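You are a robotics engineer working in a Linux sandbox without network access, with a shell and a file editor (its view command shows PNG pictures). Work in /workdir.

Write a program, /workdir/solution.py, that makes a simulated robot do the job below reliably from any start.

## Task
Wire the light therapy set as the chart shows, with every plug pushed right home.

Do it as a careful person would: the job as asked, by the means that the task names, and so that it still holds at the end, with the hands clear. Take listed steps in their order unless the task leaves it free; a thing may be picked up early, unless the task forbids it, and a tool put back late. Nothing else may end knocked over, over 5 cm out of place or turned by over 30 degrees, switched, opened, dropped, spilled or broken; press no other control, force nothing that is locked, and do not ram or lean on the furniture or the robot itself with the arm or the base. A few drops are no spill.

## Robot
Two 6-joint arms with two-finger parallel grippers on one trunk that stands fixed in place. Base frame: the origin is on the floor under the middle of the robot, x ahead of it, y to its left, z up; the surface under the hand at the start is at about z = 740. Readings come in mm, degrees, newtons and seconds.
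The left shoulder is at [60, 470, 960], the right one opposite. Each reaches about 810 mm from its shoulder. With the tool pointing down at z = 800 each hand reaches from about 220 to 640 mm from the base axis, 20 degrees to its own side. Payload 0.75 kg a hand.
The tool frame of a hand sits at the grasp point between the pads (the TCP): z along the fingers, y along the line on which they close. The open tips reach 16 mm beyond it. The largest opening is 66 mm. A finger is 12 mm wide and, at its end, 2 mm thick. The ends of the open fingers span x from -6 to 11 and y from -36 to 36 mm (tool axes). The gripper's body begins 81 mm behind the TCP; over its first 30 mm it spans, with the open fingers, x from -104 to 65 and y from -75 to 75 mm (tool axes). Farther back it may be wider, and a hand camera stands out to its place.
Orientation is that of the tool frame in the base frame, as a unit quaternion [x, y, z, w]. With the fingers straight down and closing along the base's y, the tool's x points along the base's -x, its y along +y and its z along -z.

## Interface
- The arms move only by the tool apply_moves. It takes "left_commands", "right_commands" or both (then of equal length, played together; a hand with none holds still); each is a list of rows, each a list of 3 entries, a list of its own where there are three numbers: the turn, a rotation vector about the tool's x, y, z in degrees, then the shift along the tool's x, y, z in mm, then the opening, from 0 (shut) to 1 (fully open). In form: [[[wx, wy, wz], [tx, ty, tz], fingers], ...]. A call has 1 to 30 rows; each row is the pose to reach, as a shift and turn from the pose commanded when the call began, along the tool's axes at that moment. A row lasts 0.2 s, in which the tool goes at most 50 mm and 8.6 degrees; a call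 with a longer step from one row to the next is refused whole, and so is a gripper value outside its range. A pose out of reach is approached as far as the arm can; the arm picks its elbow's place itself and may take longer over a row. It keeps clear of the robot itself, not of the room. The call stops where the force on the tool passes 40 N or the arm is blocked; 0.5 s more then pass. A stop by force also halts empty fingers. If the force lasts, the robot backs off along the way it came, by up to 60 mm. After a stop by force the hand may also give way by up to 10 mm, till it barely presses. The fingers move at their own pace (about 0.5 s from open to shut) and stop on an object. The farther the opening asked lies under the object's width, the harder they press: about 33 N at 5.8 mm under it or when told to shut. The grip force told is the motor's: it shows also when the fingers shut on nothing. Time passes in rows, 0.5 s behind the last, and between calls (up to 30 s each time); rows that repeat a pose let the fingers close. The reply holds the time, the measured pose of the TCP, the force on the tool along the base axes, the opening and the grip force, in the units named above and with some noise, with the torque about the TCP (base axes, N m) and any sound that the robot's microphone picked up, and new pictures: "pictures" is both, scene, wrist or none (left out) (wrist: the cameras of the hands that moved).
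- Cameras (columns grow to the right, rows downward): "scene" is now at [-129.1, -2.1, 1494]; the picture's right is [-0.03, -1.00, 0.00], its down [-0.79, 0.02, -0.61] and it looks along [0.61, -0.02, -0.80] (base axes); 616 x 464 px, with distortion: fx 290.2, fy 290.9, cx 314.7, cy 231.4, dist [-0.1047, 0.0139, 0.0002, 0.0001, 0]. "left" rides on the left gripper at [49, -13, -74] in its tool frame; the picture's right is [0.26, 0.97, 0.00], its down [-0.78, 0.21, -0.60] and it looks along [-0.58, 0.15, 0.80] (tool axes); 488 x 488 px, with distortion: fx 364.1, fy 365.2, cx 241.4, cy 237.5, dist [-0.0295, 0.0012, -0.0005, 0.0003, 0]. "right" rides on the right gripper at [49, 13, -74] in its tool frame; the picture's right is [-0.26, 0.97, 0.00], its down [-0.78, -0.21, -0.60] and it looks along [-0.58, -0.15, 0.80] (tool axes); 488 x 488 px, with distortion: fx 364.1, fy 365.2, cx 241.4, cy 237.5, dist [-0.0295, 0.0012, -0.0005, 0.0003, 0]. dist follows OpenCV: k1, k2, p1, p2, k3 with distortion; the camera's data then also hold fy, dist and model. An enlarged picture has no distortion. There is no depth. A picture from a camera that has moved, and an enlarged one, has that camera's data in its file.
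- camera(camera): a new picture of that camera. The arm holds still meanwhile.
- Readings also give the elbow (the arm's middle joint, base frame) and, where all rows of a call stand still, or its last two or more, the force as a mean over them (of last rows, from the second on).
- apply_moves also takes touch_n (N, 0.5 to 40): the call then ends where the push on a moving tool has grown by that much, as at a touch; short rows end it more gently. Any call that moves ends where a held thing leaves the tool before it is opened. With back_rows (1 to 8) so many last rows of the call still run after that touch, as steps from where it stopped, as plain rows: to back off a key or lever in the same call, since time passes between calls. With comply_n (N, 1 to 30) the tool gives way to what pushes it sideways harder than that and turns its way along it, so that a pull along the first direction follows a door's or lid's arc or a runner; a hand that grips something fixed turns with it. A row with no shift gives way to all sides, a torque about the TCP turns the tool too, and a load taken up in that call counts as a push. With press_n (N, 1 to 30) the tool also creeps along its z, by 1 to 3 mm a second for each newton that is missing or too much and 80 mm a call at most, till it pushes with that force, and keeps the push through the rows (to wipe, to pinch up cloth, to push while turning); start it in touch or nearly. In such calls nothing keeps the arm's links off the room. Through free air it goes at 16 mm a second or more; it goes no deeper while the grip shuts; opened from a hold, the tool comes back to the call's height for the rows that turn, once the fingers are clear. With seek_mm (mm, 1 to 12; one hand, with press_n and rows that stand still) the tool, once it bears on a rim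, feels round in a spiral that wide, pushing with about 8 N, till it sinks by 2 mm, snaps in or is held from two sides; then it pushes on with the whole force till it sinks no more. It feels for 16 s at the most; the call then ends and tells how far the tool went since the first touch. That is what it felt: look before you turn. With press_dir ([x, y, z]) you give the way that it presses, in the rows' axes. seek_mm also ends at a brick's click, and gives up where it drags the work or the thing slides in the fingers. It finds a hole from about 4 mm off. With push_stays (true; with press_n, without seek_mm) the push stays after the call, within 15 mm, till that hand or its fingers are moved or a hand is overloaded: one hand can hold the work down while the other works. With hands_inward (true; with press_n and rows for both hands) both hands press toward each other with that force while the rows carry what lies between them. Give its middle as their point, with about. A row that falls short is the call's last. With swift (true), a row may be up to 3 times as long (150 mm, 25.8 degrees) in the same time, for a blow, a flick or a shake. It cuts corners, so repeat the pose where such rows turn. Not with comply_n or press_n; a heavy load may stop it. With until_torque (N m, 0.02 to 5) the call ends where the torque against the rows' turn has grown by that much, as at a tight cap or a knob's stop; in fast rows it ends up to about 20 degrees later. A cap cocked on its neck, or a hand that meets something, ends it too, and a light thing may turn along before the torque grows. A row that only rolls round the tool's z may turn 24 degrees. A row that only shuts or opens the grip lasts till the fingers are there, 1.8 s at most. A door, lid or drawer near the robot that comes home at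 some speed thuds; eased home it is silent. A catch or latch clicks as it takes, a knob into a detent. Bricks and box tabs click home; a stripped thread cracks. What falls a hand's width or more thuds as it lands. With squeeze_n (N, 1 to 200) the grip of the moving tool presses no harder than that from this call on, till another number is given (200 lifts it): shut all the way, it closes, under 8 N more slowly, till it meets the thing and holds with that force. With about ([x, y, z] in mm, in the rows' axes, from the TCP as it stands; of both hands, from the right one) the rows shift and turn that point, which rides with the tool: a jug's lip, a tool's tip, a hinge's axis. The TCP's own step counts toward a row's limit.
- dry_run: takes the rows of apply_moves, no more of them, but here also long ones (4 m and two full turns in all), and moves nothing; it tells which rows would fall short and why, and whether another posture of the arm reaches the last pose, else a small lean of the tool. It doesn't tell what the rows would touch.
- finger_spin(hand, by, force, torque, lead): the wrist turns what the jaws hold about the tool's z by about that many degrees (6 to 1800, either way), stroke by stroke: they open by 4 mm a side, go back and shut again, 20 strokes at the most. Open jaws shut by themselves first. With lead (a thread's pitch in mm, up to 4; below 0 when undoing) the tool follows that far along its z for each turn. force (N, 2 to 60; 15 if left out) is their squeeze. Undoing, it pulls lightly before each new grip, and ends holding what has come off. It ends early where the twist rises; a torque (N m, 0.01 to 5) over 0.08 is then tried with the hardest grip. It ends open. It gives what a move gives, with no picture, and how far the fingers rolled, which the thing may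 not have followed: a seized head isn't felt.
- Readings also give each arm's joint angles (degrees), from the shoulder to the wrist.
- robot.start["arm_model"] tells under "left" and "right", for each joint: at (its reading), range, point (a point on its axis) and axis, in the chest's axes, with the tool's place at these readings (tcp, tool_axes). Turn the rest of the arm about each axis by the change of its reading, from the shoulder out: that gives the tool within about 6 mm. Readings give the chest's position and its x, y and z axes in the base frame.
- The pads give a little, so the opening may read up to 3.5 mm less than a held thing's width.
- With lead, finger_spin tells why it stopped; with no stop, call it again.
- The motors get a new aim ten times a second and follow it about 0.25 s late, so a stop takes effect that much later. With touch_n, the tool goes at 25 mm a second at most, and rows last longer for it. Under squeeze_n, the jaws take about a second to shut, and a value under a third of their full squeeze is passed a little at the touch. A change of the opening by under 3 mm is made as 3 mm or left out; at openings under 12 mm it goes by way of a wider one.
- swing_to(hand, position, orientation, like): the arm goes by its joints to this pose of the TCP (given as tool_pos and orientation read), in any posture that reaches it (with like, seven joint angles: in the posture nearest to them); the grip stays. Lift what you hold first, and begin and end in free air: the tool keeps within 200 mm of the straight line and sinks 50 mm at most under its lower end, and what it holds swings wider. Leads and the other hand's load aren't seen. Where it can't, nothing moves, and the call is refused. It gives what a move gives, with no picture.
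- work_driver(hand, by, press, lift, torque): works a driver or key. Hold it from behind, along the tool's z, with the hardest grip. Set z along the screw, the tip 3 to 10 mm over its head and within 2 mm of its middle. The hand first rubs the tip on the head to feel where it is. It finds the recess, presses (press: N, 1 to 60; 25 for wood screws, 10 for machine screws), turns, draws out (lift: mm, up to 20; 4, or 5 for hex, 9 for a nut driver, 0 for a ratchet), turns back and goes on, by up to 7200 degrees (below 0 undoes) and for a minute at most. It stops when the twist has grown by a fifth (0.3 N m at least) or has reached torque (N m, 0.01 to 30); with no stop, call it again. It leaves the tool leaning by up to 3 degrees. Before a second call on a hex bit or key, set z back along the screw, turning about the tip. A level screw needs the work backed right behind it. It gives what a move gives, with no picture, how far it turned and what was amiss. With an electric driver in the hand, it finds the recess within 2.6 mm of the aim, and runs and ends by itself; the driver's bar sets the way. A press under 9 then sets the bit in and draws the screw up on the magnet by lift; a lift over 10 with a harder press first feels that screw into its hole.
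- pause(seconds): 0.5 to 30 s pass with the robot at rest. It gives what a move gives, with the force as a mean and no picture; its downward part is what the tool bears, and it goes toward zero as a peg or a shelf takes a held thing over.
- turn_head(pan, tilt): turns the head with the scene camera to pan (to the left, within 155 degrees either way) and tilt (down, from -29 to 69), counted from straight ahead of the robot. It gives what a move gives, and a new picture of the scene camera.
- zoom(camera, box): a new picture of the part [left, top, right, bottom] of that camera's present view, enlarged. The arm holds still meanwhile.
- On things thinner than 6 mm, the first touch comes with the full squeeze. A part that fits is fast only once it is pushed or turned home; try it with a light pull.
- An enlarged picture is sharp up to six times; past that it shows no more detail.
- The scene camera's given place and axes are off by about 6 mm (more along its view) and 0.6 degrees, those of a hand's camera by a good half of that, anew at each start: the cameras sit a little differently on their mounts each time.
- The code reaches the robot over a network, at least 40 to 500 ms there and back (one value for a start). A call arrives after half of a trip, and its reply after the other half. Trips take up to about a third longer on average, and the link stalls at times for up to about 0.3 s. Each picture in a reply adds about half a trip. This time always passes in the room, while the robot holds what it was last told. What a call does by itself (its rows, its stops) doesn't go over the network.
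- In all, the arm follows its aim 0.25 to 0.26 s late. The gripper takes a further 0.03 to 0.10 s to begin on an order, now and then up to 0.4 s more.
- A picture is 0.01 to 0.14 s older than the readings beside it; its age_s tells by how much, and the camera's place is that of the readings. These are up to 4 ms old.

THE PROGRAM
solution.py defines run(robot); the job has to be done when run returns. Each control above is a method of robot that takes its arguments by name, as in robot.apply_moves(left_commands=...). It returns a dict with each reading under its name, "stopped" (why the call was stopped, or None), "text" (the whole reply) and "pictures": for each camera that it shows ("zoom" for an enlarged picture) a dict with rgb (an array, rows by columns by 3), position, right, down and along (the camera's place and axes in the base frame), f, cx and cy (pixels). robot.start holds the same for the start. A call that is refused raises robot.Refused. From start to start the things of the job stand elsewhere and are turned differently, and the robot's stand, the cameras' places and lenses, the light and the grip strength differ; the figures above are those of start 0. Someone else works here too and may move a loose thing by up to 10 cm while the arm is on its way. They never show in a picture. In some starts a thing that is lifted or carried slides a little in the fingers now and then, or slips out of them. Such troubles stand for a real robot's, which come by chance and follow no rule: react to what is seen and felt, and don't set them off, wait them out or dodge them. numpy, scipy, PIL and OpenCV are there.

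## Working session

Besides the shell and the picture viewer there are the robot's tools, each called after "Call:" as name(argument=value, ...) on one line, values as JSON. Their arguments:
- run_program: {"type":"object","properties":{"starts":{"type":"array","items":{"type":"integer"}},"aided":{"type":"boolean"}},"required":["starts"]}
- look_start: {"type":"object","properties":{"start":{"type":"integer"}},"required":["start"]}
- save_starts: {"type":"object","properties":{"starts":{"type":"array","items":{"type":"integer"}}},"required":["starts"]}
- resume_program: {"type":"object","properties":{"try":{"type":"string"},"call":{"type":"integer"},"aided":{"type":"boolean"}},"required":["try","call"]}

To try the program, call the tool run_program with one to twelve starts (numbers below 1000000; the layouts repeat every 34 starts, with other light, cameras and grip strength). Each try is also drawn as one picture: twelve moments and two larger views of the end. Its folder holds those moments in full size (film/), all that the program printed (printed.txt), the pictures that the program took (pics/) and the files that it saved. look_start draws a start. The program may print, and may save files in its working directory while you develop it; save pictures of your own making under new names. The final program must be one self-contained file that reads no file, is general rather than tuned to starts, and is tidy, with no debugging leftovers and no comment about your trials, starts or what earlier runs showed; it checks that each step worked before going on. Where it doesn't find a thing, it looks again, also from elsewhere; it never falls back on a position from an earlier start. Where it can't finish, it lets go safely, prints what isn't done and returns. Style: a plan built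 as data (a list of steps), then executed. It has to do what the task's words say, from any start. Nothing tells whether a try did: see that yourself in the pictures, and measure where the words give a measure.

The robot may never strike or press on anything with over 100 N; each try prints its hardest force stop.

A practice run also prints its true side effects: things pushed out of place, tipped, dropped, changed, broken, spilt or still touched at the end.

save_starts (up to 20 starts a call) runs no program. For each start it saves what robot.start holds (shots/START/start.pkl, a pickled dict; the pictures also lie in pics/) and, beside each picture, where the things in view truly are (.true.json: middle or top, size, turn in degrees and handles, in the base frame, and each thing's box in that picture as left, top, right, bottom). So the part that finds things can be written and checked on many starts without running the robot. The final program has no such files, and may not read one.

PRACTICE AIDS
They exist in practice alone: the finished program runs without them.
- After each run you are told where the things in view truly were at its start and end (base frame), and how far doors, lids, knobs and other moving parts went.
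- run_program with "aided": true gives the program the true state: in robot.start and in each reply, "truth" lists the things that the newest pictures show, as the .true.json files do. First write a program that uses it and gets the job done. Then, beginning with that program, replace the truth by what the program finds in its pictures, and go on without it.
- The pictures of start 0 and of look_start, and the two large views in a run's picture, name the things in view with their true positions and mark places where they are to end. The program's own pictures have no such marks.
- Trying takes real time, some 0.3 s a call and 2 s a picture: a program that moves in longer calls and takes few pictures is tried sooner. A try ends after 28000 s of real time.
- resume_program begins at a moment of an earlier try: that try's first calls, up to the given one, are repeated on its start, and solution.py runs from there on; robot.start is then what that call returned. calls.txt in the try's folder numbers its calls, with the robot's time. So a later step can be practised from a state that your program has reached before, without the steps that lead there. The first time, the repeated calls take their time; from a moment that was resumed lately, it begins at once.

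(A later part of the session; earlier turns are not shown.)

```bash
cd /workdir; ls; cmp solution.py dev/final_033.py && echo same; diff -r src dev/src_033 | head -150; wc -l solution.py
```

```text
dev
pics
runs
shots
solution.py
src
start0
same
diff -r src/e_things.py dev/src_033/e_things.py
199,214c199,203
< # Zones round a plug (from x, to x, from y, to y, z), with the part of each that a cord must cover to count.
< ACROSS = (-27, -5, -3, 4, PLUG_RADIUS + 1), 0.12
< ALONGSIDE = [((-28, -6, 8, 14, 0), 0.3), ((-28, -6, -13, -7, 0), 0.3)]
< NEARBY = (-60, 15, -24, 25, 0), 0.02
< 
< 
< def cord_in_way(view, colour, plug, wary):
<     """The colour of another lead's cord that the fingers would take up with a plug, or None. If wary, one that
<     lies nearby counts too. A black cord can be told from a shadow only where it lies across the plug."""
<     for (back, front, right, left, z), least in [ACROSS] + ALONGSIDE + [NEARBY] * wary:
<         seen = view.sample(view.project(plug([[(x, y, z) for x in range(back, front)] for y in range(right, left)])))
<         others = [other for other in PIN_LENGTH if other != colour and (other != "black" or z > 0)]
<         share, other = max((cord_tint(seen, other).mean(), other) for other in others)
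<         if share > least:
<             return other
<     return None
---
> def cord_across(view, colour, plug):
>     """The colour of another lead's cord that lies across a plug where the fingers would take it, or None."""
>     seen = view.sample(view.project(plug([[(x, y, PLUG_RADIUS + 1) for x in range(-27, -5)] for y in (-3, 0, 3)])))
>     share, other = max((cord_tint(seen, other).mean(), other) for other in PIN_LENGTH if other != colour)
>     return other if share > 0.12 else None
diff -r src/i_job.py dev/src_033/i_job.py
169c169
< MOST_LIFTS = 3  # how often a cord is lifted out of the way before a plug is tried all the same
---
> MOST_LIFTS = 3
207c207
<             if norm((pose.p - arm.pose().p)[:2]) > HELD_BACK + 2 * self.tries["held back"]:
---
>             if norm((pose.p - arm.pose().p)[:2]) > HELD_BACK + 6 * self.tries["held back"]:
345,346c345
<         other = cord_in_way(view, colour, plug, wary=self.tries["held back"] > 0)
<         if other and self.tries["uncovered"] < MOST_LIFTS * (1 + self.tries["held back"]):
---
>         if self.tries["uncovered"] < MOST_LIFTS and (other := cord_across(view, colour, plug)):
diff -r src/j_run.py dev/src_033/j_run.py
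17c17
<             + [Step(f"{colour} plug home in the {name}", Job.connect, (name, colour, first), 16, False)
---
>             + [Step(f"{colour} plug home in the {name}", Job.connect, (name, colour, first), 12, False)
1544 solution.py
```

```bash
cd /workdir; cat dev/t77.py; cat dev/build.sh; cat dev/resume.py; cat dev/_state.py 2>/dev/null | head -60
```

```text
import glob,cv2,numpy as np
rows=[]
for d in sorted(glob.glob('/workdir/runs/033*')):
    fs=sorted(glob.glob(d+'/pics/*.png'))[-8:]
    ims=[cv2.imread(f)[::-1,::-1][190:320,150:340].copy() for f in fs]
    cv2.putText(ims[0],d[-3:],(2,14),0,.5,(255,0,255),2); rows.append(np.hstack(ims))
cv2.imwrite('/tmp/m.png',np.vstack(rows))
cd /workdir && cat src/*.py dev/trace.py "$@" > solution.py && python3 -m pyflakes solution.py 2>/dev/null; python3 -c "import ast;ast.parse(open('/workdir/solution.py').read())"
"""python3 dev/resume.py run call 'python expr for plan' [extra.py]: builds solution.py to go on from a dumped state."""
import sys,pickle,subprocess,numpy as np
run,N,expr=sys.argv[1],int(sys.argv[2]),sys.argv[3]
with open(f'/workdir/runs/{run}/states.pkl','rb') as f:
    while True:
        n,st=pickle.load(f)
        if n==N: break
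def plain(x):
    if isinstance(x,np.ndarray): return x.tolist()
    if isinstance(x,dict): return {k:plain(v) for k,v in x.items()}
    if isinstance(x,(list,tuple)): return [plain(v) for v in x]
    if isinstance(x,np.generic): return x.item()
    return x
open('/workdir/dev/_state.py','w').write(f'''
STATE={plain(st)!r}
_run=run
def run(robot):
    robot.start["pictures"]={{k:robot.camera(camera=k)["pictures"][k] for k in SIDE}}
    if "left_tool_pos" not in robot.start: robot.start.update({{k:v for k,v in robot.pause(seconds=0.5).items() if k!="pictures"}})
    _run(robot)
def resume(job, plan):
    for arm,st in zip(job.arms,STATE["arms"]):
        for k,v in st.items(): setattr(arm,k,np.array(v) if isinstance(v,list) else v)
    for n,(p,e,h) in STATE["devices"].items():
        d=job.bench.devices[n]; d.pose,d.entered,d.home=Pose(*p),e,h
    job.handled=STATE["handled"]; job.head_mount=Pose(*STATE["head"])
    return {expr}
''')
subprocess.run(['sh','/workdir/dev/build.sh','dev/_state.py',*sys.argv[4:]])

STATE={'arms': [{'offsets': [-2.076501668118781, -0.47091399726436917, 0.12868243531464635, 2.9511207277460407, 3.7721889197098144, -0.027852235568346987], 'mount': [-1.5811516377635595, -1.1716991209746281, -0.7636720766164335, 0.36401396522659984, 0.23865403249152145, 0.0003854127712440011], 'bias': [-0.18374520764573568, 0.2394904193489259, -0.06589740185911133, 0.0006184291493089855, 0.01835595491230535, -0.0833757832301733], 'friction': [0.2766985765204271, 0.06837628539211334, 0.44070197623058993, 0.06607267585164234, 0.14830638920746567, 0.29903757023808386], 'aim': [27.091040513302275, -28.73702213098344, 118.59313823845831, -3.090131720702061, 85.96148435250909, 25.0755454418431], 'aim_known': True, 'opening': 66.0}, {'offsets': [0.8269921342693851, 0.10854840378824498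, -0.16169601854661686, 1.0665910639367282, -1.7686632899336352, -4.144017112848156], 'mount': [3.638164933286441, 4.835746120572303, -8.830748583388512, -0.34774391534570015, 0.2056588777260673, -0.060352002050805056], 'bias': [-0.07912247557529406, 0.4081783121361454, -0.17289777125355243, 0.2137255976620967, -0.09482882151656202, -0.11749119530927782], 'friction': [0.3312628145773581, 0.03231288087148351, 0.50968836013953, 0.12384559167011318, 0.14372790483471715, 0.37502806555117413], 'aim': [50.693419403480284, 18.73195145429544, 113.24310419538745, -9.952381341950373, 27.669169198489783, 23.083070810528636], 'aim_known': True, 'opening': 26.0}], 'devices': {'controller': [[[[0.9998192275919133, -0.019013471191873837, -7.123618213320261e-06], [0.019013471195893257, 0.999819227617091, 4.969352061935584e-07], [7.112881996655576e-06, -6.322900837007375e-07, 0.9999999999745036]], [530.3981488950736, -89.787558333676, 740.0000475675203]], {'yellow', 'blue', 'black'}, {'yellow', 'blue', 'black'}], 'blue panel': [[[[0.987441146010474, -0.15798728797829456, -1.6689813537870033e-06], [0.1579872879787792, 0.9874411460117934, 1.6182522930374482e-07], [1.6224545315516718e-06, -4.2347072764853936e-07, 0.9999999999985941]], [515.6114069643961, 120.54566245148138, 739.999976071955]], {'blue'}, {'blue'}], 'red panel': [[[[0.9970900983771772, 0.07623211734188891, -1.94001580355874e-06], [-0.07623211734372531, 0.9970900983785262, -8.908302045848397e-07], [1.8664606757384658e-06, 1.0361294887123386e-06, 0.9999999999977213]], [555.3734986775453, -287.6757350683041, 739.9999923211458]], {'red'}, {'red'}], 'timer': [[[[0.9956425261179982, 0.093252132323911, -1.5540602930855716e-06], [-0.09325213232474842, 0.9956425261190194, -4.752676248106824e-07], [1.5029687965108908e-06, 6.181160946400736e-07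, 0.9999999999986795]], [568.8744750224832, -429.7320395193036, 740.000033240582]], {'yellow'}, {'yellow'}], 'power pack': [[[[0.9250091701943076, -0.3799447789564705, 3.9701845517244786e-07], [0.37994477895634027, 0.9250091701943735, 3.667094209734713e-07], [-5.065750416640149e-07, -1.8836448800493082e-07, 0.999999999999854]], [512.1662195589297, 266.7583254822171, 739.9999821877534]], {'black'}, {'black'}]}, 'handled': {'yellow', 'blue', 'black', 'red'}, 'head': [[[0.9998205446150039, 0.01738407475038621, -0.007528114692922935], [-0.01746281916370261, 0.9997921283250899, -0.010523786677938489], [0.007343603516846372, 0.010653360233274728, 0.9999162851974797]], [0.32257194455788496, -1.1360832910570093, -4.949650075937383]], 'snaps': 7, 'step': ['connect', ['controller', 'red', 'near']]}
_run=run
def run(robot):
    robot.start["pictures"]={k:robot.camera(camera=k)["pictures"][k] for k in SIDE}
    if "left_tool_pos" not in robot.start: robot.start.update({k:v for k,v in robot.pause(seconds=0.5).items() if k!="pictures"})
    _run(robot)
def resume(job, plan):
    for arm,st in zip(job.arms,STATE["arms"]):
        for k,v in st.items(): setattr(arm,k,np.array(v) if isinstance(v,list) else v)
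    for n,(p,e,h) in STATE["devices"].items():
        d=job.bench.devices[n]; d.pose,d.entered,d.home=Pose(*p),e,h
    job.handled=STATE["handled"]; job.head_mount=Pose(*STATE["head"])
    return [s for s in plan if s.action is Job.connect and s.arguments[:2]==("controller","red")]+plan[-1:]
```

```bash
cd /workdir; cat src/i_job.py; cat src/j_run.py
```

```text
# ---------------------------------------------------------------- plugging in

LIGHT_PUSH, FIRM_PUSH, CORD_SQUEEZE = 3.0, 12.0, 2.5
SEATING_PUSH = 5.0, 6.5  # the least and most that close the last of the gap once a plug has snapped in
MOST_SLIDE = 30.0  # how far pushes may slide a device in all


class Plugging:
    """A held plug at its socket. The devices are light and slide before a straight push gets a plug
    home; rolling the plug to and fro takes up the pin's friction, so that a light push will do."""

    def __init__(self, planner, way, device, colour, held):
        self.planner, self.arm, self.roll = planner, way.arm, way.roll
        self.device, self.colour, self.held = device, colour, held
        self.pin, self.snaps = PIN_LENGTH[colour], way.arm.link.snaps

    def socket(self):
        return self.device.socket(self.colour)

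    def tool(self, depth, twist=0.0):
        """The tool's pose with the pin's tip so deep in the socket."""
        return rolled(self.socket(), self.roll + twist).ahead(depth - self.pin) * self.held.inverse()

    def tip(self):
        return (self.socket().inverse() * self.arm.pose() * self.held)([self.pin, 0, 0])

    def snapped(self):
        return self.arm.link.snaps > self.snaps

    def show(self, tag):  # dev
        P = self.socket().inverse() * self.arm.pose() * self.held  # dev
        trace(f"#{_N[0]}", tag, "tip", self.tip(), "tilt", np.degrees(P.R[1:, 0]), "F", (self.device.pose.R.T @ self.arm.value("wrist_force")).round(0), tr(self.arm.link, self.device.name, self.socket().p, self.colour))  # dev

    def hide_hand(self, view):
        self.arm.hide_fingers(view)
        pin = lathe([(x, HOLE_RADIUS[self.colour] - 0.4) for x in (0, self.pin)], 12)
        for points in [pin] + [points for points, _ in plug_model(self.colour)]:
            view.hide((view.tool * self.held)(points))
        return view

    def sight(self, reach):
        """From one picture, measure how the plug sits in the fingers and where its socket is; gives the picture."""
        arm, colour, socket, (body, sleeve) = self.arm, self.colour, self.socket(), plug_model(self.colour)
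        if arm.value("width") < 9:
            raise Setback(f"the {colour} plug has slipped out of the fingers")
        view = arm.look(np.vstack([(arm.pose() * self.held)(sleeve[0]), socket(ring(0, DISC_RADIUS + reach / 5))]))
        arm.hide_fingers(view, both=False)
        sigma = (3, 1, 2, 8, 4, 0.5)
        starts = [match_plug(view, colour, view.tool * self.held.ahead(shift), sigma, 30).pose for shift in (0, -7, 7)]
        fit = max((Match(view, [(body[0], EITHER), sleeve], start, sigma, (4, 3, 2, 2), solid=True) for start in starts),
                  key=Match.support)
        held = upright(view.tool.inverse() * fit.pose, np.cross(view.tool.R.T @ fit.pose.R[:, 0], [0, 1, 0]))
        trace("sight plug", round(fit.share(0), 2), round(fit.share(1), 2), (self.held.inverse() * held).vector())
        if fit.share(0) + fit.share(1) / 4 < 0.45:
            save(view, [fit])  # dev
            raise Setback(f"the {colour} plug has shifted in the fingers")
        self.held, marks = held, socket_model(colour)
        start = slide(self.hide_hand(view), marks, socket, reach)
        match = Match(view, marks, start, (2, 3, 3, 0.01, 0.01, 0.01), (8, 5, 3, 2, 2), prior=socket)
        trace("sight socket", [round(float(match.share(k)), 2) for k in range(3)], (socket.inverse() * match.pose).p)
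        save(view, [fit, match])  # dev
        if match.share() < 0.3:
            raise Setback(f"the {self.device.name}'s socket is not where it was")
        self.device.pose = self.device.pose.moved(match.pose.p - socket.p)
        if self.planner.effort(arm, [self.tool(self.pin)], 15) == math.inf:
            raise Setback(f"the {colour} plug can't be pushed home as it is now held")
        return view

    def twist(self, push):
        """Roll the plug to one side, to the other and back under a steady push; gives how far it went."""
        depth, socket = self.tip()[0], self.socket()
        limits = [side * next((twist for twist in np.arange(TWIST, 6, -2) if self.planner.effort(
            self.arm, [self.tool(min(depth, self.pin), side * twist)], 15) < math.inf), 6) for side in (1, -1)]
        twists = np.interp(np.arange(1, 17), [0, 4, 12, 16], [0, *limits, 0])
        tools = [self.tool(depth + np.sign(push), twist) for twist in twists]
        self.arm.follow(tools, push=(socket.R[:, 0] * push, socket.p))
        self.show(f"F={push} {limits[0]:.0f} {limits[1]:.0f}")  # dev
        return self.tip()[0] - depth

    def shed(self):
        """Draw back and up with the pin pointing down, so that a cord that hangs on it slides off."""
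        start, socket = self.tool(-55).moved([0, 0, 25]), self.socket()
        place = socket([-self.pin - 110, 0, 65])
        tools = [Pose.level(place, socket.yaw + yaw) * Pose(turn([0, tilt, 0])) * self.held.inverse()
                 for tilt in (70, 55, 40, 25) for yaw in (-30 * self.arm.side, 0, 30 * self.arm.side)]
        easy = (tool for tool in tools if self.planner.effort(self.arm, [start.toward(tool, 0.5), tool], 15) < 6)
        tipped = next(easy, start)
        trace("shed", tipped.p, np.degrees(np.arcsin((tipped * self.held).R[2, 0])), (tipped * self.held).yaw)
        for tool in (start, tipped, start):
            self.arm.go(tool, 15, learn=False)
            self.arm.look()  # dev

    def approach(self):
        """Bring the pin close before its socket, with no other cord on it that would be caught in the gap."""
        for sheds in range(3):
            self.arm.go(self.tool(-42).moved([0, 0, 7]), 10)
            view = self.sight(45)
            if sheds == 2 or not cord_over_pin(view, self.colour, view.tool * self.held):
                break
            self.shed()
        self.arm.go(self.tool(-26), 8)
        self.arm.go(self.tool(-19))
        self.sight(20)

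    def start_pin(self):
        """From before the socket, line the pin up with it and get it started."""
        for aside in ((0, 0), (0, 0), (0, -1.3), (0, 1.3), (1.3, 0), (-1.3, 0)):
            self.approach()
            self.device.pose = self.device.pose.ahead(0, *aside)
            for depth in (-13, -8, -4):
                self.arm.go(self.tool(depth))
                self.show(f"at {depth}")  # dev
            self.arm.go(self.tool(2), learn=False)
            self.show("poke")  # dev
            for push in (LIGHT_PUSH - 1, LIGHT_PUSH, LIGHT_PUSH + 1):
                self.twist(push)
                if self.tip()[0] > 4:
                    self.device.entered.add(self.colour)
                    return
            self.twist(-LIGHT_PUSH - 1)
        raise Setback(f"the {self.colour} pin did not find the {self.device.name}'s socket")

    def start_afresh(self):
        """Twist out a plug that something keeps from going home, shed what is on its pin and start it anew."""
        for pull in np.linspace(LIGHT_PUSH + 1, LIGHT_PUSH + 3, 16):
            self.twist(-pull)
            if self.tip()[0] < -2:
                self.device.entered.discard(self.colour)
                self.arm.go(self.tool(-25), 10, learn=False)
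                self.shed()
                self.start_pin()
                return

    def watch(self):
        """How far behind its supposed place the device is seen to stand, past the fingers."""
        view = self.hide_hand(self.arm.look())
        match = Match(view, self.device.model, self.device.pose, (5, 1.5, 1, 0.2, 0.2, 1), (20, 14, 8, 4, 3, 2))
        trace("watch", round(match.share(), 2), (self.socket().inverse() * match.pose.ahead(*self.device.place(self.colour))).vector())
        save(view, [match])  # dev
        return self.socket().inverse()(match.pose(self.device.place(self.colour)))[0] if match.share() > 0.28 else 0.0

    def push_home(self):
        """Twist on, with no more push than keeps the plug going and the device still, till it is right home."""
        push, most, start, behind, depths = LIGHT_PUSH + 1, FIRM_PUSH, self.device.pose, self.watch(), []
        for count in range(60):
            if self.snapped():
                break
            if push > 5 and count % 2 == 0 and (slid := self.watch()) > 2.5:
                behind, most = behind + slid, max(push - 1, LIGHT_PUSH + 2)
            _, aside, above = start.inverse()(self.device.pose([0, *self.tip()[1:] / 2]))
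            self.device.pose = start.ahead(behind, aside, np.clip(above, -2, 2))
            depths.append(self.tip()[0])
            stalled = push >= most and len(depths) > 8 and depths[-1] < depths[-8] + 1
            if stalled or depths[-1] > self.pin + 10 or self.device.slid + behind > MOST_SLIDE:
                break
            went = self.twist(min(push, most))
            push = np.clip(push + (1.0 if went < 0.4 else 0.5 if went < 1.1 else 0 if went < 4 else -0.5), LIGHT_PUSH, most)
        if self.snapped():
            self.twist(np.clip(min(push + 0.5, most), *SEATING_PUSH))


# ---------------------------------------------------------------- the job

HOME_GAP = 3.0  # a plug that seems to stand out by more than this isn't home
IN_HAND_VIEW = (4, 4, 2, 0.5, 0.5, 1.5)  # how far a device may lie from where a hand's camera expects it
SIDE_VIEWS = (0, -20, 20)  # the directions from which a socket is looked at, one after another
MOST_LIFTS = 3  # how often a cord is lifted out of the way before a plug is tried all the same
HELD_BACK = 14.0  # a hand that ends so far beside its aim is being pulled by a cord


class Job:
    def __init__(self, robot):
        self.link, self.bench = Link(robot), Bench()
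        self.arms = [Arm(self.link, name) for name in SIDE]
        self.planner = Planner(self.arms, self.bench)
        self.scene, self.head_mount = None, Pose()  # the whole picture of the head's camera, and that camera's offset
        self.carried = None  # for a plug in a hand: how it is held, and where it can be put back
        self.handled, self.snags, self.setbacks = set(), [], 0
        self.tries = Counter()  # how often, in this step, the plug was ferried, uncovered, held back and pushed

    # -- getting about

    def route(self, arm, goal, step):
        """The poses along the lowest arch to a goal that clears the devices."""
        line = arm.line(goal, step)
        ends = min(self.planner.clearance(pose, arm.opening) for pose in (arm.pose(), goal))
        for height in (0, 30, 60, 100, 150):
            rises = np.minimum(2.5 * np.sin(np.linspace(0, np.pi, len(line) + 1)[1:]), 1) * height
            poses = [pose.moved(UP * rise) for pose, rise in zip(line, rises)]
            if min(self.planner.clearance(pose, arm.opening) for pose in poses) >= min(20, ends - 1):
                break
        return poses

    def travel(self, arm, goal, step=35.0):
        arm.follow(self.route(arm, goal, step))

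    def carry(self, arm, colour, goal):
        """Travel with a plug, feeling after each step whether a cord holds the hand back.
        If one does, go back a little and choose a spot there at which to lay the plug down."""
        held, place = self.carried
        poses = [arm.pose()] + self.route(arm, goal, 20)
        for count, pose in enumerate(poses[1:], 1):
            arm.follow([pose], learn=False)
            trace("carry", count, pose.p, pose.p - arm.pose().p)
            if norm((pose.p - arm.pose().p)[:2]) > HELD_BACK + 2 * self.tries["held back"]:
                arm.follow(poses[:count][:-4:-1], learn=False)
                self.tries["held back"] += 1
                self.carried = held, self.planner.spot_under(arm, colour, held) or place
                raise Setback(f"a cord holds the {colour} plug back")

    def park(self, arm):
        rest = Pose(p=[250, 380 * arm.side, 1050]) * hand_frame(0)
        if norm(arm.pose().p - rest.p) > 40:
            if arm.pose().p[2] < TABLE + 90:
                arm.go(arm.pose().moved([0, 0, 50]), learn=False)
            arm.opening = FULL_OPENING
            self.travel(arm, rest, 42)
        if not arm.aim_known:
            arm.swing(rest)

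    def withdraw(self):
        for arm in self.arms:
            self.park(arm)
        return True

    # -- looking

    def look_from(self, arm, tool, opening=FULL_OPENING):
        """A picture from one open hand, with the other out of its way."""
        self.park(next(other for other in self.arms if other is not arm))
        arm.opening = opening
        self.travel(arm, tool)
        return arm.hide_fingers(arm.look())

    def scan(self):
        """Pictures of the whole table from the hands, high above it."""
        views = [self.look_from(*self.planner.vantage([arm], [x, y * arm.side, TABLE], -20 * arm.side, (-15, -5, 5), 320))
                 for arm in self.arms for x, y in ((350, 300), (530, 470), (530, 280), (510, 70), (350, 70))]
        self.withdraw()
        return views

    def survey(self):
        """With both arms out of the way, look the table over and bring the devices' places up to date."""
        self.withdraw()
        self.scene = self.scene or View(self.link.call("turn_head", pan=0, tilt=50)["pictures"]["scene"])
        third = plate(170, (225, TABLE), (700, TABLE + 150))
        boxes = [self.scene.box_round(third + [0, y, 0], 220) for y in (370, 0, -370)]
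        views = [View(self.link.call("zoom", camera="scene", box=box)["pictures"]["zoom"]) for box in boxes]
        for view in views:
            view.camera = view.camera * self.head_mount
        missing = self.bench.locate(views) and self.bench.locate(views + self.scan())
        if missing:
            raise Setback(f"the {' and the '.join(missing)} can't be found")
        self.bench.views = [self.bench.masked(view) for view in views]
        return True

    def calibrate(self):
        """Calibrate each arm on the controller and on the device at its end of the table, and
        the head's camera on all three; gives whether they stood still meanwhile."""
        self.survey()
        devices = [self.bench.devices[name] for name in ("controller", "power pack", "timer")]
        calibration = Calibration(self.arms, self.scene.camera, devices)
        for arm, outer in zip(self.arms, (1, 2)):
            for index, stances in ((0, CONTROLLER_STANCES), (outer, OUTER_STANCES)):
                for yaw, pitch, roll, distance in stances:
                    place = calibration.places[index]
                    target = place([0, 0 if index else 30 * arm.side, 45])
                    tools = [facing(target, place.yaw + (yaw - more) * arm.side, pitch + more / 3, roll * arm.side, distance)
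                             for more in (0, 15, 30, -15)]
                    tools = [tool for tool in tools
                             if arm.strain(tool) < 4 and self.planner.clearance(tool, FULL_OPENING) > 25]
                    if tools:
                        self.travel(arm, tools[0])
                        calibration.add(arm, index)
            self.park(arm)
< truncated lines 278-304 >
..."
        gaps = [math.inf]
        for attempt in range(len(SIDE_VIEWS)):
            view, socket = self.inspect(arms, device, colour, attempt), device.socket(colour)
            fit = max((Match(view, plug_model(colour), socket.ahead(-gap), (3, 1, 1, 0.1, 3, 2), (6, 4, 3, 2, 2), solid=True)
                       for gap in np.arange(0, PIN_LENGTH[colour], 3.0)), key=lambda match: match.agree.sum())
            filled = share_of(colour, view, fit.pose([(x, y, 0) for x in range(-34, -10, 2) for y in (-2, 0, 2)]))
            trace("  gap", round(fit.share(), 2), round(filled, 2), (socket.inverse() * fit.pose).vector())
            save(view, [fit])  # dev
            if fit.share() > 0.25 and fit.share() + filled > 0.8:
                gaps.append(-socket.inverse()(fit.pose.p)[0])
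            if gaps[-1] < HOME_GAP:
                break
        return min(gaps)

    def find_plugs(self, colour):
        """The loose plugs of a lead. Where the head's camera leaves a doubt, the hands look too."""
        plugs = self.bench.loose_plugs(colour)
        if not plugs or plugs[0][0] < 1.0 or len(self.snags) > 1:
            self.bench.views += [self.bench.masked(view) for view in self.scan()]
            plugs = self.bench.loose_plugs(colour)
        return [pose for _, pose in plugs]

    # -- handling plugs and cords

    def hover(self, arm, tool):
        """A picture from above a grip."""
        return self.bench.masked(self.look_from(arm, tool.ahead(0, 0, -HOVER), 50))

    def pick(self, arm, colour, plug, pitch):
        """Take up a lying plug; gives its pose in the tool's frame. Till it is held, its place counts as a snag."""
        self.snags.append(plug.p)
        view = self.hover(arm, plug * plug_grip(pitch))
        guesses = [pose for _, pose in spot_plugs(view, colour, plug.p, (55, 55), 1.0)[:3]] + [plug]
        matches = [match_plug(view, colour, pose, (8, 8, 6, 8, 3, 12), 15) for pose in guesses]
        match = max(matches, key=lambda m: m.support() + m.share(0) - norm(m.pose.p - plug.p) / 100)
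        trace("hover", [round(float(m.share(0)), 2) for m in matches], [round(m.support(), 2) for m in matches], match.pose.p, (plug.inverse() * upright(match.pose)).vector())
        if match.share(0) < 0.45:
            save(view, [match])  # dev
            raise Setback(f"no {colour} plug is made out where one seemed to lie")
        plug = upright(match.pose)
        other = cord_in_way(view, colour, plug, wary=self.tries["held back"] > 0)
        if other and self.tries["uncovered"] < MOST_LIFTS * (1 + self.tries["held back"]):
            self.tries["uncovered"] += 1
            self.snags.pop()
            self.haul(other, self.planner.holds_to_uncover(other, plug, view))
            raise Setback(f"the {other} cord had to be lifted off the {colour} plug first")
        if self.planner.pick_effort(arm, plug * plug_grip(pitch)) == math.inf or self.bench.room([plug([-14, 0, 0])]) < 0:
            raise Setback(f"the {colour} plug lies out of this grip's reach")
        over_pin = plug([(x, 0, z) for x in range(0, int(PIN_LENGTH[colour]) + 1, 5) for z in (15, 25)])
        roofed = self.bench.room(over_pin) < 8 or cord_over_pin(view, colour, plug, (0, 10, 20))
        arm.opening = PICK_OPENING + 5
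        arm.go((plug * plug_grip(pitch)).ahead(0, 0, -22), 15)
        view = arm.hide_fingers(arm.look(plug([[8, 0, 0], [-44, 0, 0]]), 170))
        match = match_plug(view, colour, plug, (4, 4, 3, 8, 2, 5), 40)
        trace("close", round(match.share(0), 2), match.pose.p, (plug.inverse() * upright(match.pose)).vector())
        save(view, [match])  # dev
        if match.share(0) < 0.4:
            raise Setback(f"the {colour} plug has moved")
        held = self.grasp(arm, colour, upright(match.pose), pitch)
        self.carried = held, arm.pose() * held
        self.handled.add(colour)
        self.snags.clear()
        self.lift(arm, -plug.R[:, 0] * (PIN_LENGTH[colour] + 15) * roofed)
        return held

    def lift(self, arm, back):
        """Raise a plug. One whose pin lies under something is first drawn back, as far as the hand can go."""
        start = arm.pose()
        back = next((part * back for part in (1, 0.7, 0.4)
                     if self.planner.effort(arm, [start.moved(part * back + 11 * UP)], 15) < math.inf), 0 * back)
        trace("lift", back)
        for shift in (11 * UP, back + 11 * UP) * int(back.any()) + (back + 40 * UP,):
            arm.go(start.moved(shift), 10, learn=False)

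    def grasp(self, arm, colour, plug, pitch):
        """From just above a plug, come down round it and shut the fingers; gives its pose in the tool's frame."""
        grip = plug_grip(pitch)
        self.descend(arm, plug * grip)
        arm.grip(0)
        held = Pose(grip.inverse().R, arm.pose().inverse()(plug.p) * [1, 0, 1])
        trace("shut", arm.value("width"), held.p - grip.inverse().p)
        if not 11 < arm.value("width") < 14.6:
            raise Setback(f"the fingers did not shut on the {colour} plug alone")
        return held

    @staticmethod
    def descend(arm, tool):
        """Come down the last way to a grip, without pressing on anything that lies under the fingers."""
        arm.opening = PICK_OPENING
        for back in (14, 9):
            arm.go(tool.ahead(0, 0, -back), 8)
        for _ in range(3):
            short = tool.inverse()(arm.pose().p)[2]
            if short < -12.5:
                raise Setback("something lies under the fingers")
            arm.go(tool, 4, learn=False)
            trace("down", short, arm.pose().p - tool.p, arm.value("wrist_force"))
            if abs(arm.pose().p[2] - tool.p[2]) < 1.2:
                break

    @staticmethod
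    def release(arm):
        arm.follow([arm.pose()], learn=False)
        arm.grip(PICK_OPENING + 5)
        arm.go(arm.pose().ahead(0, 0, -45), 12, learn=False)

    def lay_down(self, arm, held, place, above=0.5):
        tool, self.carried = place * held.inverse(), None
        self.travel(arm, tool.moved([0, 0, 40]), 20)
        arm.go(tool.moved([0, 0, above + 5.5]), 10)
        arm.go(tool.moved([0, 0, above]), learn=False)
        self.release(arm)

    def let_go(self):
        """Open the hands after a setback; a plug that is being carried is first put back."""
        self.setbacks += 1
        for arm in self.arms:
            if arm.opening == 0 and self.carried and arm.value("width") > 9:
                held, place = self.carried
                with contextlib.suppress(Setback):
                    arm.go((arm.pose() * held).ahead(-25) * held.inverse(), 10, learn=False)
                    self.lay_down(arm, held, place, 4)
            if arm.opening == 0:
                with contextlib.suppress(Setback):
                    self.release(arm)
        self.carried = None

    def haul(self, colour, holds):
        """Shift a lead by its cord, held so lightly that it slips before it pulls on anything."""
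        arm, cord, pitch, shift = self.planner.haul(colour, holds)
        trace("haul", arm.name, cord.p, cord.yaw, pitch, shift)
        view = self.hover(arm, cord * cord_grip(pitch))
        seen = [(norm(pose.p - cord.p) + 40 * doubt + abs(wrap(pose.yaw + yaw - cord.yaw)) / 2, pose.turned(yaw))
                for pose, doubt in spot_cords(view, colour, cord.p, (35, 35), 1.0) for yaw in (0, 180)]
        miss, nearest = min(seen, key=lambda pair: pair[0], default=(math.inf, cord))
        tool = nearest.ahead(np.clip(nearest.inverse()(cord.p)[0], -15, 15)) * cord_grip(pitch)
        trace("cord", miss, tool.p, nearest.yaw)
        if miss > 45 or self.planner.pick_effort(arm, tool) == math.inf:
            raise Setback(f"the {colour} cord can't be taken where it seemed to lie")
        self.descend(arm, tool)
        arm.grip(0, CORD_SQUEEZE)
        trace("cord width", arm.value("width"))
        for part, height in ((0.2, 18), (0.9, 30), (1, 18)):
            arm.go(tool.moved(part * shift + height * UP), 8, learn=False)
        trace("cord width", arm.value("width"))
        self.release(arm)

    def fetch(self, colour, socket, ways, first):
        """A loose plug and the way to take it to a socket. Where there is none, a plug is
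        brought to a better place instead, and None is given."""
        plugs = self.find_plugs(colour)
        if colour not in self.handled and not self.snags:
            plugs = sorted(plugs, key=lambda plug: plug.p[0], reverse=first == "far")[:1]
        if any(colour in device.entered for device in self.bench.devices.values()):
            plugs = plugs[:1]
        free = [plug for plug in plugs if sum(norm(plug.p - snag) < 20 for snag in self.snags) < 2]
        if free:
            way, plug = min(((self.planner.best_way(plug, ways), plug) for plug in free), key=lambda pair: pair[0].effort)
            trace("way", way.effort, way.arm.name, way.pitch, way.roll, plug.p, plug.yaw, "least", ways[0].effort)
            if way.effort < ways[0].effort + 6 + 5 * self.tries["ferried"]:
                return plug, way
            ferry = self.planner.ferry(colour, free, ways)
            if ferry:
                arm, plug, pitch, place = ferry
                trace("ferry", arm.name, plug.p, plug.yaw, pitch, place.p, place.yaw)
                held = self.pick(arm, colour, plug, pitch)
                self.carry(arm, colour, (place * held.inverse()).moved([0, 0, 40]))
                self.lay_down(arm, held, place)
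                self.tries["ferried"] += 1
                return None
            if way.effort < math.inf:
                return plug, way
        self.snags.clear()
        if len(self.bench.views) <= 3:
            self.bench.views += [self.bench.masked(view) for view in self.scan()]
        self.haul(colour, self.planner.holds_to_draw(colour, plugs[0] if plugs else None, socket))
        return None

    # -- the steps

    def connect(self, name, colour, first="near"):
        """One round of work on a socket; gives whether its plug is home."""
        device = self.bench.devices[name]
        self.survey()
        if colour in device.home and self.stand_out(self.arms, device, colour) < HOME_GAP:
            return True
        device.home.discard(colour)
        ways = self.planner.ways_in(device.socket(colour), colour)
        if not ways:
            raise Setback(f"no hand reaches the {name}'s {colour} socket")
        if colour in device.entered:
            way = ways[0]
            gap = self.stand_out([way.arm], device, colour)
            if gap == math.inf:
                device.entered.discard(colour)
                raise Setback(f"the {colour} plug has come out of the {name}")
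            plug = rolled(device.socket(colour), way.roll).ahead(-gap)
            way.arm.opening = PICK_OPENING + 5
            self.travel(way.arm, (plug * plug_grip(way.pitch)).ahead(0, 0, -45))
            work = Plugging(self.planner, way, device, colour, self.grasp(way.arm, colour, plug, way.pitch))
            if gap < 3 * CORD_RADIUS and self.tries["pushed"] >= 2:
                self.tries["pushed"] = 0
                work.start_afresh()
        else:
            found = self.fetch(colour, device.socket(colour), ways, first)
            if not found:
                return False
            plug, way = found
            self.inspect([way.arm], device, colour)
            work = Plugging(self.planner, way, device, colour, self.pick(way.arm, colour, plug, way.pitch))
            self.carry(way.arm, colour, work.tool(-55).moved([0, 0, 35]))
            work.start_pin()
            self.carried = None
        before = device.pose
        self.tries["pushed"] += 1
        work.push_home()
        if work.snapped():
            device.home.add(colour)
        self.release(way.arm)
        gap = self.stand_out([way.arm], device, colour)
        device.slid += before.inverse()(device.pose.p)[0]
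        trace("RESULT", name, colour, work.snapped(), gap, tr(self.link, name, device.socket(colour).p, colour))
        if gap < (HOME_GAP if work.snapped() else 0.5):
            device.home.add(colour)
        else:
            device.home.discard(colour)
        return colour in device.home

    def confirm(self, name, colour):
        """See that a plug is still home, and work on it if it isn't; gives whether it is."""
        device = self.bench.devices[name]
        with contextlib.suppress(Setback):
            if colour in device.home and self.stand_out(self.arms, device, colour) < HOME_GAP:
                return True
        return self.connect(name, colour)


# ---------------------------------------------------------------- the plan

# The chart joins each socket of the controller to the device that takes the lead of its colour. The ends
# are listed in the order of work, with the plug of the coiled lead (near or far) that is taken for the first.
WIRING = [("black", "power pack", "controller", "far"), ("blue", "blue panel", "controller", "near"),
          ("yellow", "controller", "timer", "near"), ("red", "red panel", "controller", "near")]

# A step's action gives whether it is done; it is called till it is, so many rounds at the most.
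Step = namedtuple("Step", "aim action arguments rounds vital")


def make_plan():
    sockets = [(name, colour, first) for colour, *names, first in WIRING for name in names]
    return ([Step("find the devices", Job.survey, (), 3, True), Step("calibrate the arms", Job.calibrate, (), 4, True)]
            + [Step(f"{colour} plug home in the {name}", Job.connect, (name, colour, first), 16, False)
               for name, colour, first in sockets]
            + [Step(f"{colour} plug home in the {name}", Job.confirm, (name, colour), 8, False)
               for name, colour, _ in sorted(sockets, key=lambda socket: socket[0])]
            + [Step("hands clear", Job.withdraw, (), 3, False)])


def carry_out(job, step):
    """Work at a step; gives None once it is done, else what last went wrong."""
    job.tries.clear()
    trouble = "it did not come right"
    for _ in range(step.rounds):
        trace("STEP", step.action.__name__, step.arguments, _N[0], job.link.last.get("clock"))
        dump(job, step)  # dev
        try:
            if step.action(job, *step.arguments):
                return None
        except (Setback, np.linalg.LinAlgError, cv2.error) as setback:
            trace("SETBACK", setback)
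            trouble = str(setback)
            job.let_go()
    return trouble


def run(robot):
    job, plan = Job(robot), make_plan()
    troubles = {step.aim: "not begun" for step in plan}
    plan = resume(job, plan)  # dev
    for step in plan:
        troubles[step.aim] = carry_out(job, step)
        if step.vital and troubles[step.aim]:
            troubles[plan[-1].aim] = carry_out(job, plan[-1])
            break
    undone = [f"{aim} ({trouble})" for aim, trouble in troubles.items() if trouble]
    print("Not done: " + "; ".join(undone) if undone else "All eight plugs are home.")
```

```bash
cd /workdir; sed -i 's#/workdir/runs/033\*#/workdir/runs/'"'"'+sys.argv[1]+'"'"'*#; s/^import glob,/import sys,glob,/' dev/t77.py; cat dev/t77.py; python3 dev/t77.py 034; sh dev/build.sh; nproc; df -h /workdir | tail -1
```

```text
import sys,glob,cv2,numpy as np
rows=[]
for d in sorted(glob.glob('/workdir/runs/'+sys.argv[1]+'*')):
    fs=sorted(glob.glob(d+'/pics/*.png'))[-8:]
    ims=[cv2.imread(f)[::-1,::-1][190:320,150:340].copy() for f in fs]
    cv2.putText(ims[0],d[-3:],(2,14),0,.5,(255,0,255),2); rows.append(np.hstack(ims))
cv2.imwrite('/tmp/m.png',np.vstack(rows))
2
/dev/vda        252G  6.7G   75G   9% /
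```

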